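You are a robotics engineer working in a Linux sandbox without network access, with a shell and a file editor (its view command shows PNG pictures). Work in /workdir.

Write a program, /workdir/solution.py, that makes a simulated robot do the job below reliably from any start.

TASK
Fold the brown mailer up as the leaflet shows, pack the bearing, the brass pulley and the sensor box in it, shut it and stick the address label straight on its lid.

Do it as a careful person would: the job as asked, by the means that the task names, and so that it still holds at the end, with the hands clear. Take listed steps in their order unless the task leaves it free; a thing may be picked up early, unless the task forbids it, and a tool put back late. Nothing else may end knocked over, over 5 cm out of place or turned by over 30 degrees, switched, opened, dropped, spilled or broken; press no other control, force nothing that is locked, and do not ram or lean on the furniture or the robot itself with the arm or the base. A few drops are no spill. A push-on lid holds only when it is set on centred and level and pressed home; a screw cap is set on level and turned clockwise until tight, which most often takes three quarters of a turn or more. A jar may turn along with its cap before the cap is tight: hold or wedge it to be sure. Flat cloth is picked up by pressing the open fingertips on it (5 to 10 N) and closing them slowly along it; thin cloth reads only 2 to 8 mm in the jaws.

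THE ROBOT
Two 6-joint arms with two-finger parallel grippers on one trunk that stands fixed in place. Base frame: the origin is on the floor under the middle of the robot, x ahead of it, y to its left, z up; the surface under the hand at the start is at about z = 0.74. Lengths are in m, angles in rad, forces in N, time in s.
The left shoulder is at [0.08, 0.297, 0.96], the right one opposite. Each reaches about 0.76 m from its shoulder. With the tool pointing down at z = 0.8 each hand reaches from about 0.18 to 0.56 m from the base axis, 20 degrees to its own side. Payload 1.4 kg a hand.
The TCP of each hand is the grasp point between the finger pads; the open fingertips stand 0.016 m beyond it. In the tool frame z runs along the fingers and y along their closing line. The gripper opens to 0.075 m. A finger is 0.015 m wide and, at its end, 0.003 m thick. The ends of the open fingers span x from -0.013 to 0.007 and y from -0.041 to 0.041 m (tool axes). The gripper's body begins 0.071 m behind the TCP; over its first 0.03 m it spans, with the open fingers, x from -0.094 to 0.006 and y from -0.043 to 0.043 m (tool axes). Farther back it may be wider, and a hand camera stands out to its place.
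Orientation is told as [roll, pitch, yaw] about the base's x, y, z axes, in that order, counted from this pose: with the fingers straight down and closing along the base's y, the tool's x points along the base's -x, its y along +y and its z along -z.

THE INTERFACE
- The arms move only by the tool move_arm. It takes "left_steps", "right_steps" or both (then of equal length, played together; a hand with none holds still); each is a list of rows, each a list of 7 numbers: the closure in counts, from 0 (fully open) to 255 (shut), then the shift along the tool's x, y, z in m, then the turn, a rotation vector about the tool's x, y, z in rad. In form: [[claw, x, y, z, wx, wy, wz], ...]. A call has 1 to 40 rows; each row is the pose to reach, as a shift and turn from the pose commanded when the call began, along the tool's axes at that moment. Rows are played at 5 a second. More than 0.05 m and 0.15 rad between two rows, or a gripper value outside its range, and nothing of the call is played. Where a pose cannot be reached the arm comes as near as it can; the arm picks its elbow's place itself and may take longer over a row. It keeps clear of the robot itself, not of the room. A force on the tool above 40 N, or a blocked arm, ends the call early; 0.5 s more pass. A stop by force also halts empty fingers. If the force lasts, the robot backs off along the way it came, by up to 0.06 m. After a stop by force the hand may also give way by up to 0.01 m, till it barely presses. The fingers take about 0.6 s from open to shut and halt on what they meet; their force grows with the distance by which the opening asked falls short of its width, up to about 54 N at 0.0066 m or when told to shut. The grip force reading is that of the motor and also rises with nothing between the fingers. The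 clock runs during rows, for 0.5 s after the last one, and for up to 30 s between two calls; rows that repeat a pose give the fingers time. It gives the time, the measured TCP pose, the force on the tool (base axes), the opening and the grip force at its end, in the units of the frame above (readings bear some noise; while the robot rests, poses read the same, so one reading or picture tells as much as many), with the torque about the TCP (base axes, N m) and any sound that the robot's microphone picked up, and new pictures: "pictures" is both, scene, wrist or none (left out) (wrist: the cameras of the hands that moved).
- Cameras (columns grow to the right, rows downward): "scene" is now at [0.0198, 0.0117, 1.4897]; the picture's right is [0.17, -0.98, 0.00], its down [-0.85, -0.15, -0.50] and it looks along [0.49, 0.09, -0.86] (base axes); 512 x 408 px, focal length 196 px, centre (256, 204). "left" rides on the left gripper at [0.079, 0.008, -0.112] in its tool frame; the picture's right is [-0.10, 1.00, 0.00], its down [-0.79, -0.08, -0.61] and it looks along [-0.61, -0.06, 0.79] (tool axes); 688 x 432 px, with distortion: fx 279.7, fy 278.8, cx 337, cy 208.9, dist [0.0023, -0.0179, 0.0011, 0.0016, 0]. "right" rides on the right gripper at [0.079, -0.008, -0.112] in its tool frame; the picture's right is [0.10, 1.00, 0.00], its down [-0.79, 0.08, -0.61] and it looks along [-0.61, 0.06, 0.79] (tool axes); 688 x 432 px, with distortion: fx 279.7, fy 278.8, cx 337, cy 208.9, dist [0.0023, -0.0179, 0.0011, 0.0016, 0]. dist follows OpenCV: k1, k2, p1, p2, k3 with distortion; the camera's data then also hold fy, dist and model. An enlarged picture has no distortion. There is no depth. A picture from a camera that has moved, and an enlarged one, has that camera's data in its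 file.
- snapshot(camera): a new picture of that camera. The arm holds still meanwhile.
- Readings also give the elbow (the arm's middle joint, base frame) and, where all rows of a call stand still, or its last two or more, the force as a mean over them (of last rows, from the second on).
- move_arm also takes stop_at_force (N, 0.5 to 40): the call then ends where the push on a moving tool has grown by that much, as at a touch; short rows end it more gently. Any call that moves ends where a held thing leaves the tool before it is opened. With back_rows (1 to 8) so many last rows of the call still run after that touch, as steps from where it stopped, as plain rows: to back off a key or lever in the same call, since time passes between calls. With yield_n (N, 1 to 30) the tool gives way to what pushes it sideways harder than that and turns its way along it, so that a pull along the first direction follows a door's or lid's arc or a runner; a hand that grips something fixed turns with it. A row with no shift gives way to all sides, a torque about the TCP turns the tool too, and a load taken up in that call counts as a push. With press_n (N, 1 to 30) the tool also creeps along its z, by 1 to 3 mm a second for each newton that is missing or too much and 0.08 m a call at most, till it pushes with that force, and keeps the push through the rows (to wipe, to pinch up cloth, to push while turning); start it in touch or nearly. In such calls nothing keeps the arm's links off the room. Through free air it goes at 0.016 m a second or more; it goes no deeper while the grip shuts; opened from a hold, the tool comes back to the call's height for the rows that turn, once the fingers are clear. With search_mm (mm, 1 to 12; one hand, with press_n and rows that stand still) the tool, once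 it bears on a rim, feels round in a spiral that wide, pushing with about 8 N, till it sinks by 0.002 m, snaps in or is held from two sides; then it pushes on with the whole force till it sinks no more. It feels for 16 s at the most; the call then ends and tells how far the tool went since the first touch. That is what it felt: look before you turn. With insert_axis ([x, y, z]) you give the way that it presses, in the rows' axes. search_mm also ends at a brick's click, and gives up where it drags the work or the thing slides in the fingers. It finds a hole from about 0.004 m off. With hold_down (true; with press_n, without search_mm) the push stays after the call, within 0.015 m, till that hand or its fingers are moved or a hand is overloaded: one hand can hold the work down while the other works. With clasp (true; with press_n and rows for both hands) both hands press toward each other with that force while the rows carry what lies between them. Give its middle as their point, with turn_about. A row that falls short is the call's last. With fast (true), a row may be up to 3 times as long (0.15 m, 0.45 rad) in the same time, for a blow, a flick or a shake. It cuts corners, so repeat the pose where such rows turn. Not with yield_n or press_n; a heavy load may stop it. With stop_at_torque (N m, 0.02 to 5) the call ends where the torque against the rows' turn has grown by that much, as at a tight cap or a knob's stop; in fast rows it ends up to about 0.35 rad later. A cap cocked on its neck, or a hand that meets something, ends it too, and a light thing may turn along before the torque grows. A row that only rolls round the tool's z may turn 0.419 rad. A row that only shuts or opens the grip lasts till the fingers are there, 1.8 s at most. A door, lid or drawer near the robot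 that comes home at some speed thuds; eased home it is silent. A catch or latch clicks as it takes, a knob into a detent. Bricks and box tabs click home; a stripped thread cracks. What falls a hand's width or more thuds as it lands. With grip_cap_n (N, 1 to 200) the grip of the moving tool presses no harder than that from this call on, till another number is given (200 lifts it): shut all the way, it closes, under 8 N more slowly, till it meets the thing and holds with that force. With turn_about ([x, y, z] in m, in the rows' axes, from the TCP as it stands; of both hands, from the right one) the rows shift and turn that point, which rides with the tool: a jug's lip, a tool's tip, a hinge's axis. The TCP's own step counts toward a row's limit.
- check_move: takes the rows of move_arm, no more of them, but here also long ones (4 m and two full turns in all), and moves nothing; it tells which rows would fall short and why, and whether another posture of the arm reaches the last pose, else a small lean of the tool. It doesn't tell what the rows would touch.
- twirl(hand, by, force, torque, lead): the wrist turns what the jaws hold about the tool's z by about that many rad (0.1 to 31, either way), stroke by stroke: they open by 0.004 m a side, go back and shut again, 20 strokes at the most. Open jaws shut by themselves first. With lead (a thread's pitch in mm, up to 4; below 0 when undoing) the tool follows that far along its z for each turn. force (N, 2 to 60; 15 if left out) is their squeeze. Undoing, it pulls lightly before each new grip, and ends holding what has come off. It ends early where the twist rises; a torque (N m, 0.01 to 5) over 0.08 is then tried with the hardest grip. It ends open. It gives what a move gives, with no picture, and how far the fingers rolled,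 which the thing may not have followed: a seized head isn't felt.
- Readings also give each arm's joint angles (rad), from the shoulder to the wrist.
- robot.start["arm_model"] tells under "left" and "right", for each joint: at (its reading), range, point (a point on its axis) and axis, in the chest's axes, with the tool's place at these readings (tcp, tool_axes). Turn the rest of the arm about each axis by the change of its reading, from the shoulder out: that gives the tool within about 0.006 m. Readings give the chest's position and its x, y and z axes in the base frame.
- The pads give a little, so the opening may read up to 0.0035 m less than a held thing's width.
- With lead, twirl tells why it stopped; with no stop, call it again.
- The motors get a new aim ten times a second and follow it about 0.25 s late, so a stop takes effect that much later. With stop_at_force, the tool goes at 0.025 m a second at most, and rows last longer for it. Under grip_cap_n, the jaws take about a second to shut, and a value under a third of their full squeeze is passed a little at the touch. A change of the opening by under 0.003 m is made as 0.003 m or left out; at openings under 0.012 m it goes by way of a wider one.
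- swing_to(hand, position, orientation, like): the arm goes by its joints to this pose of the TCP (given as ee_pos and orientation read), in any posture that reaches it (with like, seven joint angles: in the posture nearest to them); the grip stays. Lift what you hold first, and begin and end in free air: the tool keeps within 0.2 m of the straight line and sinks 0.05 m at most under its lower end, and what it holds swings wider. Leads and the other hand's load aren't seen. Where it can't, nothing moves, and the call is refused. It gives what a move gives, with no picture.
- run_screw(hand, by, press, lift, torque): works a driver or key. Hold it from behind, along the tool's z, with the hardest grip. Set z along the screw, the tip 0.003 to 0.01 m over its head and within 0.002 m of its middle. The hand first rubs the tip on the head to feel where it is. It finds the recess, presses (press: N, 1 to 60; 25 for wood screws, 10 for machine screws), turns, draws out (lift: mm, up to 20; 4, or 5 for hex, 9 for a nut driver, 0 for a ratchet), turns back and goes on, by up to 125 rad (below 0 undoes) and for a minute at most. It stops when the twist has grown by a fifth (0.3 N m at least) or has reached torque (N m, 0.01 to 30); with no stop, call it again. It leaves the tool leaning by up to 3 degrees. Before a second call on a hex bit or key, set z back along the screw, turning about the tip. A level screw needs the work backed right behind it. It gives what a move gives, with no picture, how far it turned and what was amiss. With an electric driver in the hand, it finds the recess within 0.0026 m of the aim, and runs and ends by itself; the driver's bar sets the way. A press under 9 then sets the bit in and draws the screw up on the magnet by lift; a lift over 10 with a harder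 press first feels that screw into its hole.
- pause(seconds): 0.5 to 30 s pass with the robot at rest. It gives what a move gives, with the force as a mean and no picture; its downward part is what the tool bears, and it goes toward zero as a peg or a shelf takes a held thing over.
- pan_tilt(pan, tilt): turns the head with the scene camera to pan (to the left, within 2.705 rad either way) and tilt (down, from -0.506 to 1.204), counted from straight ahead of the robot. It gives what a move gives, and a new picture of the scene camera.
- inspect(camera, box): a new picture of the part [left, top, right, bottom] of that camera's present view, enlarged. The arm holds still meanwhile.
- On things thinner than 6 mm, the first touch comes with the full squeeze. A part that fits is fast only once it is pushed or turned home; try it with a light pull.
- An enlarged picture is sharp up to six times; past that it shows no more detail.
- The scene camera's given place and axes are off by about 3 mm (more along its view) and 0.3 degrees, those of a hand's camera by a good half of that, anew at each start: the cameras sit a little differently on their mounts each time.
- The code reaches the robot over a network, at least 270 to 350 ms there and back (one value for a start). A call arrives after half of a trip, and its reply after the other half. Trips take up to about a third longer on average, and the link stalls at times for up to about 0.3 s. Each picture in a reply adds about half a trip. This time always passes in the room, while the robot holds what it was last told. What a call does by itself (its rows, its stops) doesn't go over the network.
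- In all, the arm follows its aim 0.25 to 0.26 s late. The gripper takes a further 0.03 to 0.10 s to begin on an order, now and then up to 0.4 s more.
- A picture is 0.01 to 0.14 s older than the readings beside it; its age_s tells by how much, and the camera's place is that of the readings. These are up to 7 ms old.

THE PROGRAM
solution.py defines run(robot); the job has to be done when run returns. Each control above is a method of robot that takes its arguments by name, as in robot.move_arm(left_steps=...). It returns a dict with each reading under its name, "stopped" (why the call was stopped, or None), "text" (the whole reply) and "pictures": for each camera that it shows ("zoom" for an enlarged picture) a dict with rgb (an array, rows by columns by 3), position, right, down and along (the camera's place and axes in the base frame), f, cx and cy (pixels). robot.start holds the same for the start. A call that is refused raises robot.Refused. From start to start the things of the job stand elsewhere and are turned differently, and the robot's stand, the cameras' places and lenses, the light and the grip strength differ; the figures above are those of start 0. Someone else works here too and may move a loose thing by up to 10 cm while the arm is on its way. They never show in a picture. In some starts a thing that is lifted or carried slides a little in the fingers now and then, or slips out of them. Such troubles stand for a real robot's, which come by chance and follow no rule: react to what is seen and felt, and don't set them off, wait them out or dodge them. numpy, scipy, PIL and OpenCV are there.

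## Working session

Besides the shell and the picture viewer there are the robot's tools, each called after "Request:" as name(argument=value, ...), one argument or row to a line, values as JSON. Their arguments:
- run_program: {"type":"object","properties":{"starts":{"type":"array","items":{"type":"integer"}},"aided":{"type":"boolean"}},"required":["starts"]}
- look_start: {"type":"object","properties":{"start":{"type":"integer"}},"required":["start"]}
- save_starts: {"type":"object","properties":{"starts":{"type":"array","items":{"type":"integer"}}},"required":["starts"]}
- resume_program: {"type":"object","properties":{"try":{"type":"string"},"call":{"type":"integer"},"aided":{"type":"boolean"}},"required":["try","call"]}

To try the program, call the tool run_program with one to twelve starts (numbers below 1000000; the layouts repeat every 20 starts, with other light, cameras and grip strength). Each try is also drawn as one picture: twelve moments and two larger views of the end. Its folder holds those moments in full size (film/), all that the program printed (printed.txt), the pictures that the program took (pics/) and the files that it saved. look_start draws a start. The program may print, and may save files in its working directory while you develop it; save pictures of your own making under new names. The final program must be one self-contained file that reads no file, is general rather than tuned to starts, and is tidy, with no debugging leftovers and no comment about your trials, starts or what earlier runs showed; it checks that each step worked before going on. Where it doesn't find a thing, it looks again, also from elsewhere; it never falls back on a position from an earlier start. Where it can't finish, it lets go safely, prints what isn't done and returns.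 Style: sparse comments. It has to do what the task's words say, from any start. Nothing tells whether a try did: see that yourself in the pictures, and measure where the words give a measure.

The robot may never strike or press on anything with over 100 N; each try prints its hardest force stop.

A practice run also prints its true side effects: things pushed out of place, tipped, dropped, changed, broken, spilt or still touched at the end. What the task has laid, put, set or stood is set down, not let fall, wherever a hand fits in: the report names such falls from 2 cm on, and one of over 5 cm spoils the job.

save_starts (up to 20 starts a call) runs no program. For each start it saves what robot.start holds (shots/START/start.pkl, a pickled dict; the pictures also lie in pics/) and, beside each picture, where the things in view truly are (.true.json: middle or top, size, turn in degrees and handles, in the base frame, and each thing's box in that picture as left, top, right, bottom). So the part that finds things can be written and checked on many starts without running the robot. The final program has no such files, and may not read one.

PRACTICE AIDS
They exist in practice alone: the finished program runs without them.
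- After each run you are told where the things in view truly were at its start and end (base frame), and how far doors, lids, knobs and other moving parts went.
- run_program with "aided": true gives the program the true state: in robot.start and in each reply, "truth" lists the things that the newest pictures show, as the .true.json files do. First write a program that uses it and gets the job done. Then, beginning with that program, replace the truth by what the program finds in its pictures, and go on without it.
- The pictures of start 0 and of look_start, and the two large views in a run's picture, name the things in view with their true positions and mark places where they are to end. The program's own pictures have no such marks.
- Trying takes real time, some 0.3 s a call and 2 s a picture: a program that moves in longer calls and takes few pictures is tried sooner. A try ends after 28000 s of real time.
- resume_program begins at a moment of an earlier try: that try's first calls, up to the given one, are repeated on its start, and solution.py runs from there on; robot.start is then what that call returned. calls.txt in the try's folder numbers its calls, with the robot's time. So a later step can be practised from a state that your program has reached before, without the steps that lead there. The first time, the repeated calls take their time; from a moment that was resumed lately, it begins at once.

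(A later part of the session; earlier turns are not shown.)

View /tmp/m.png

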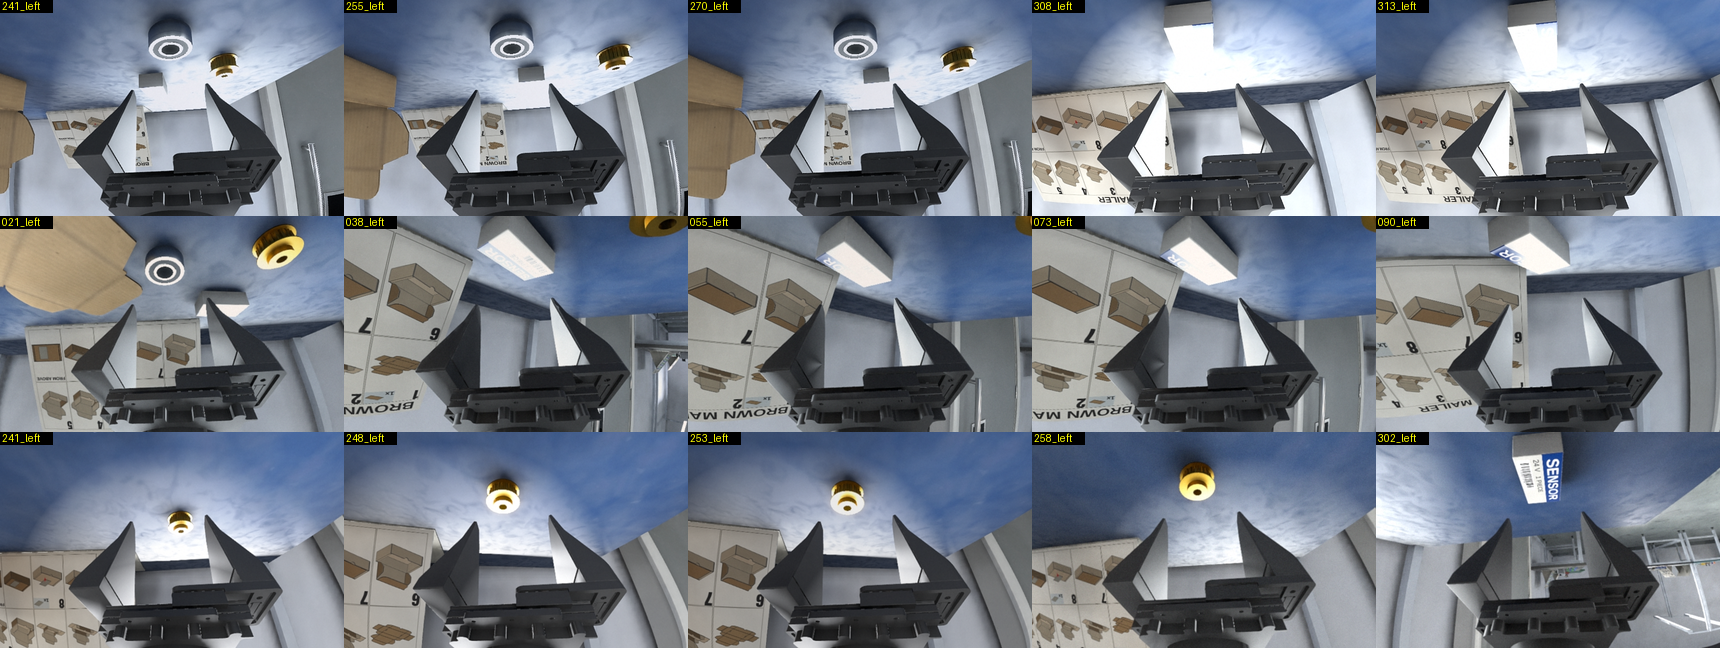

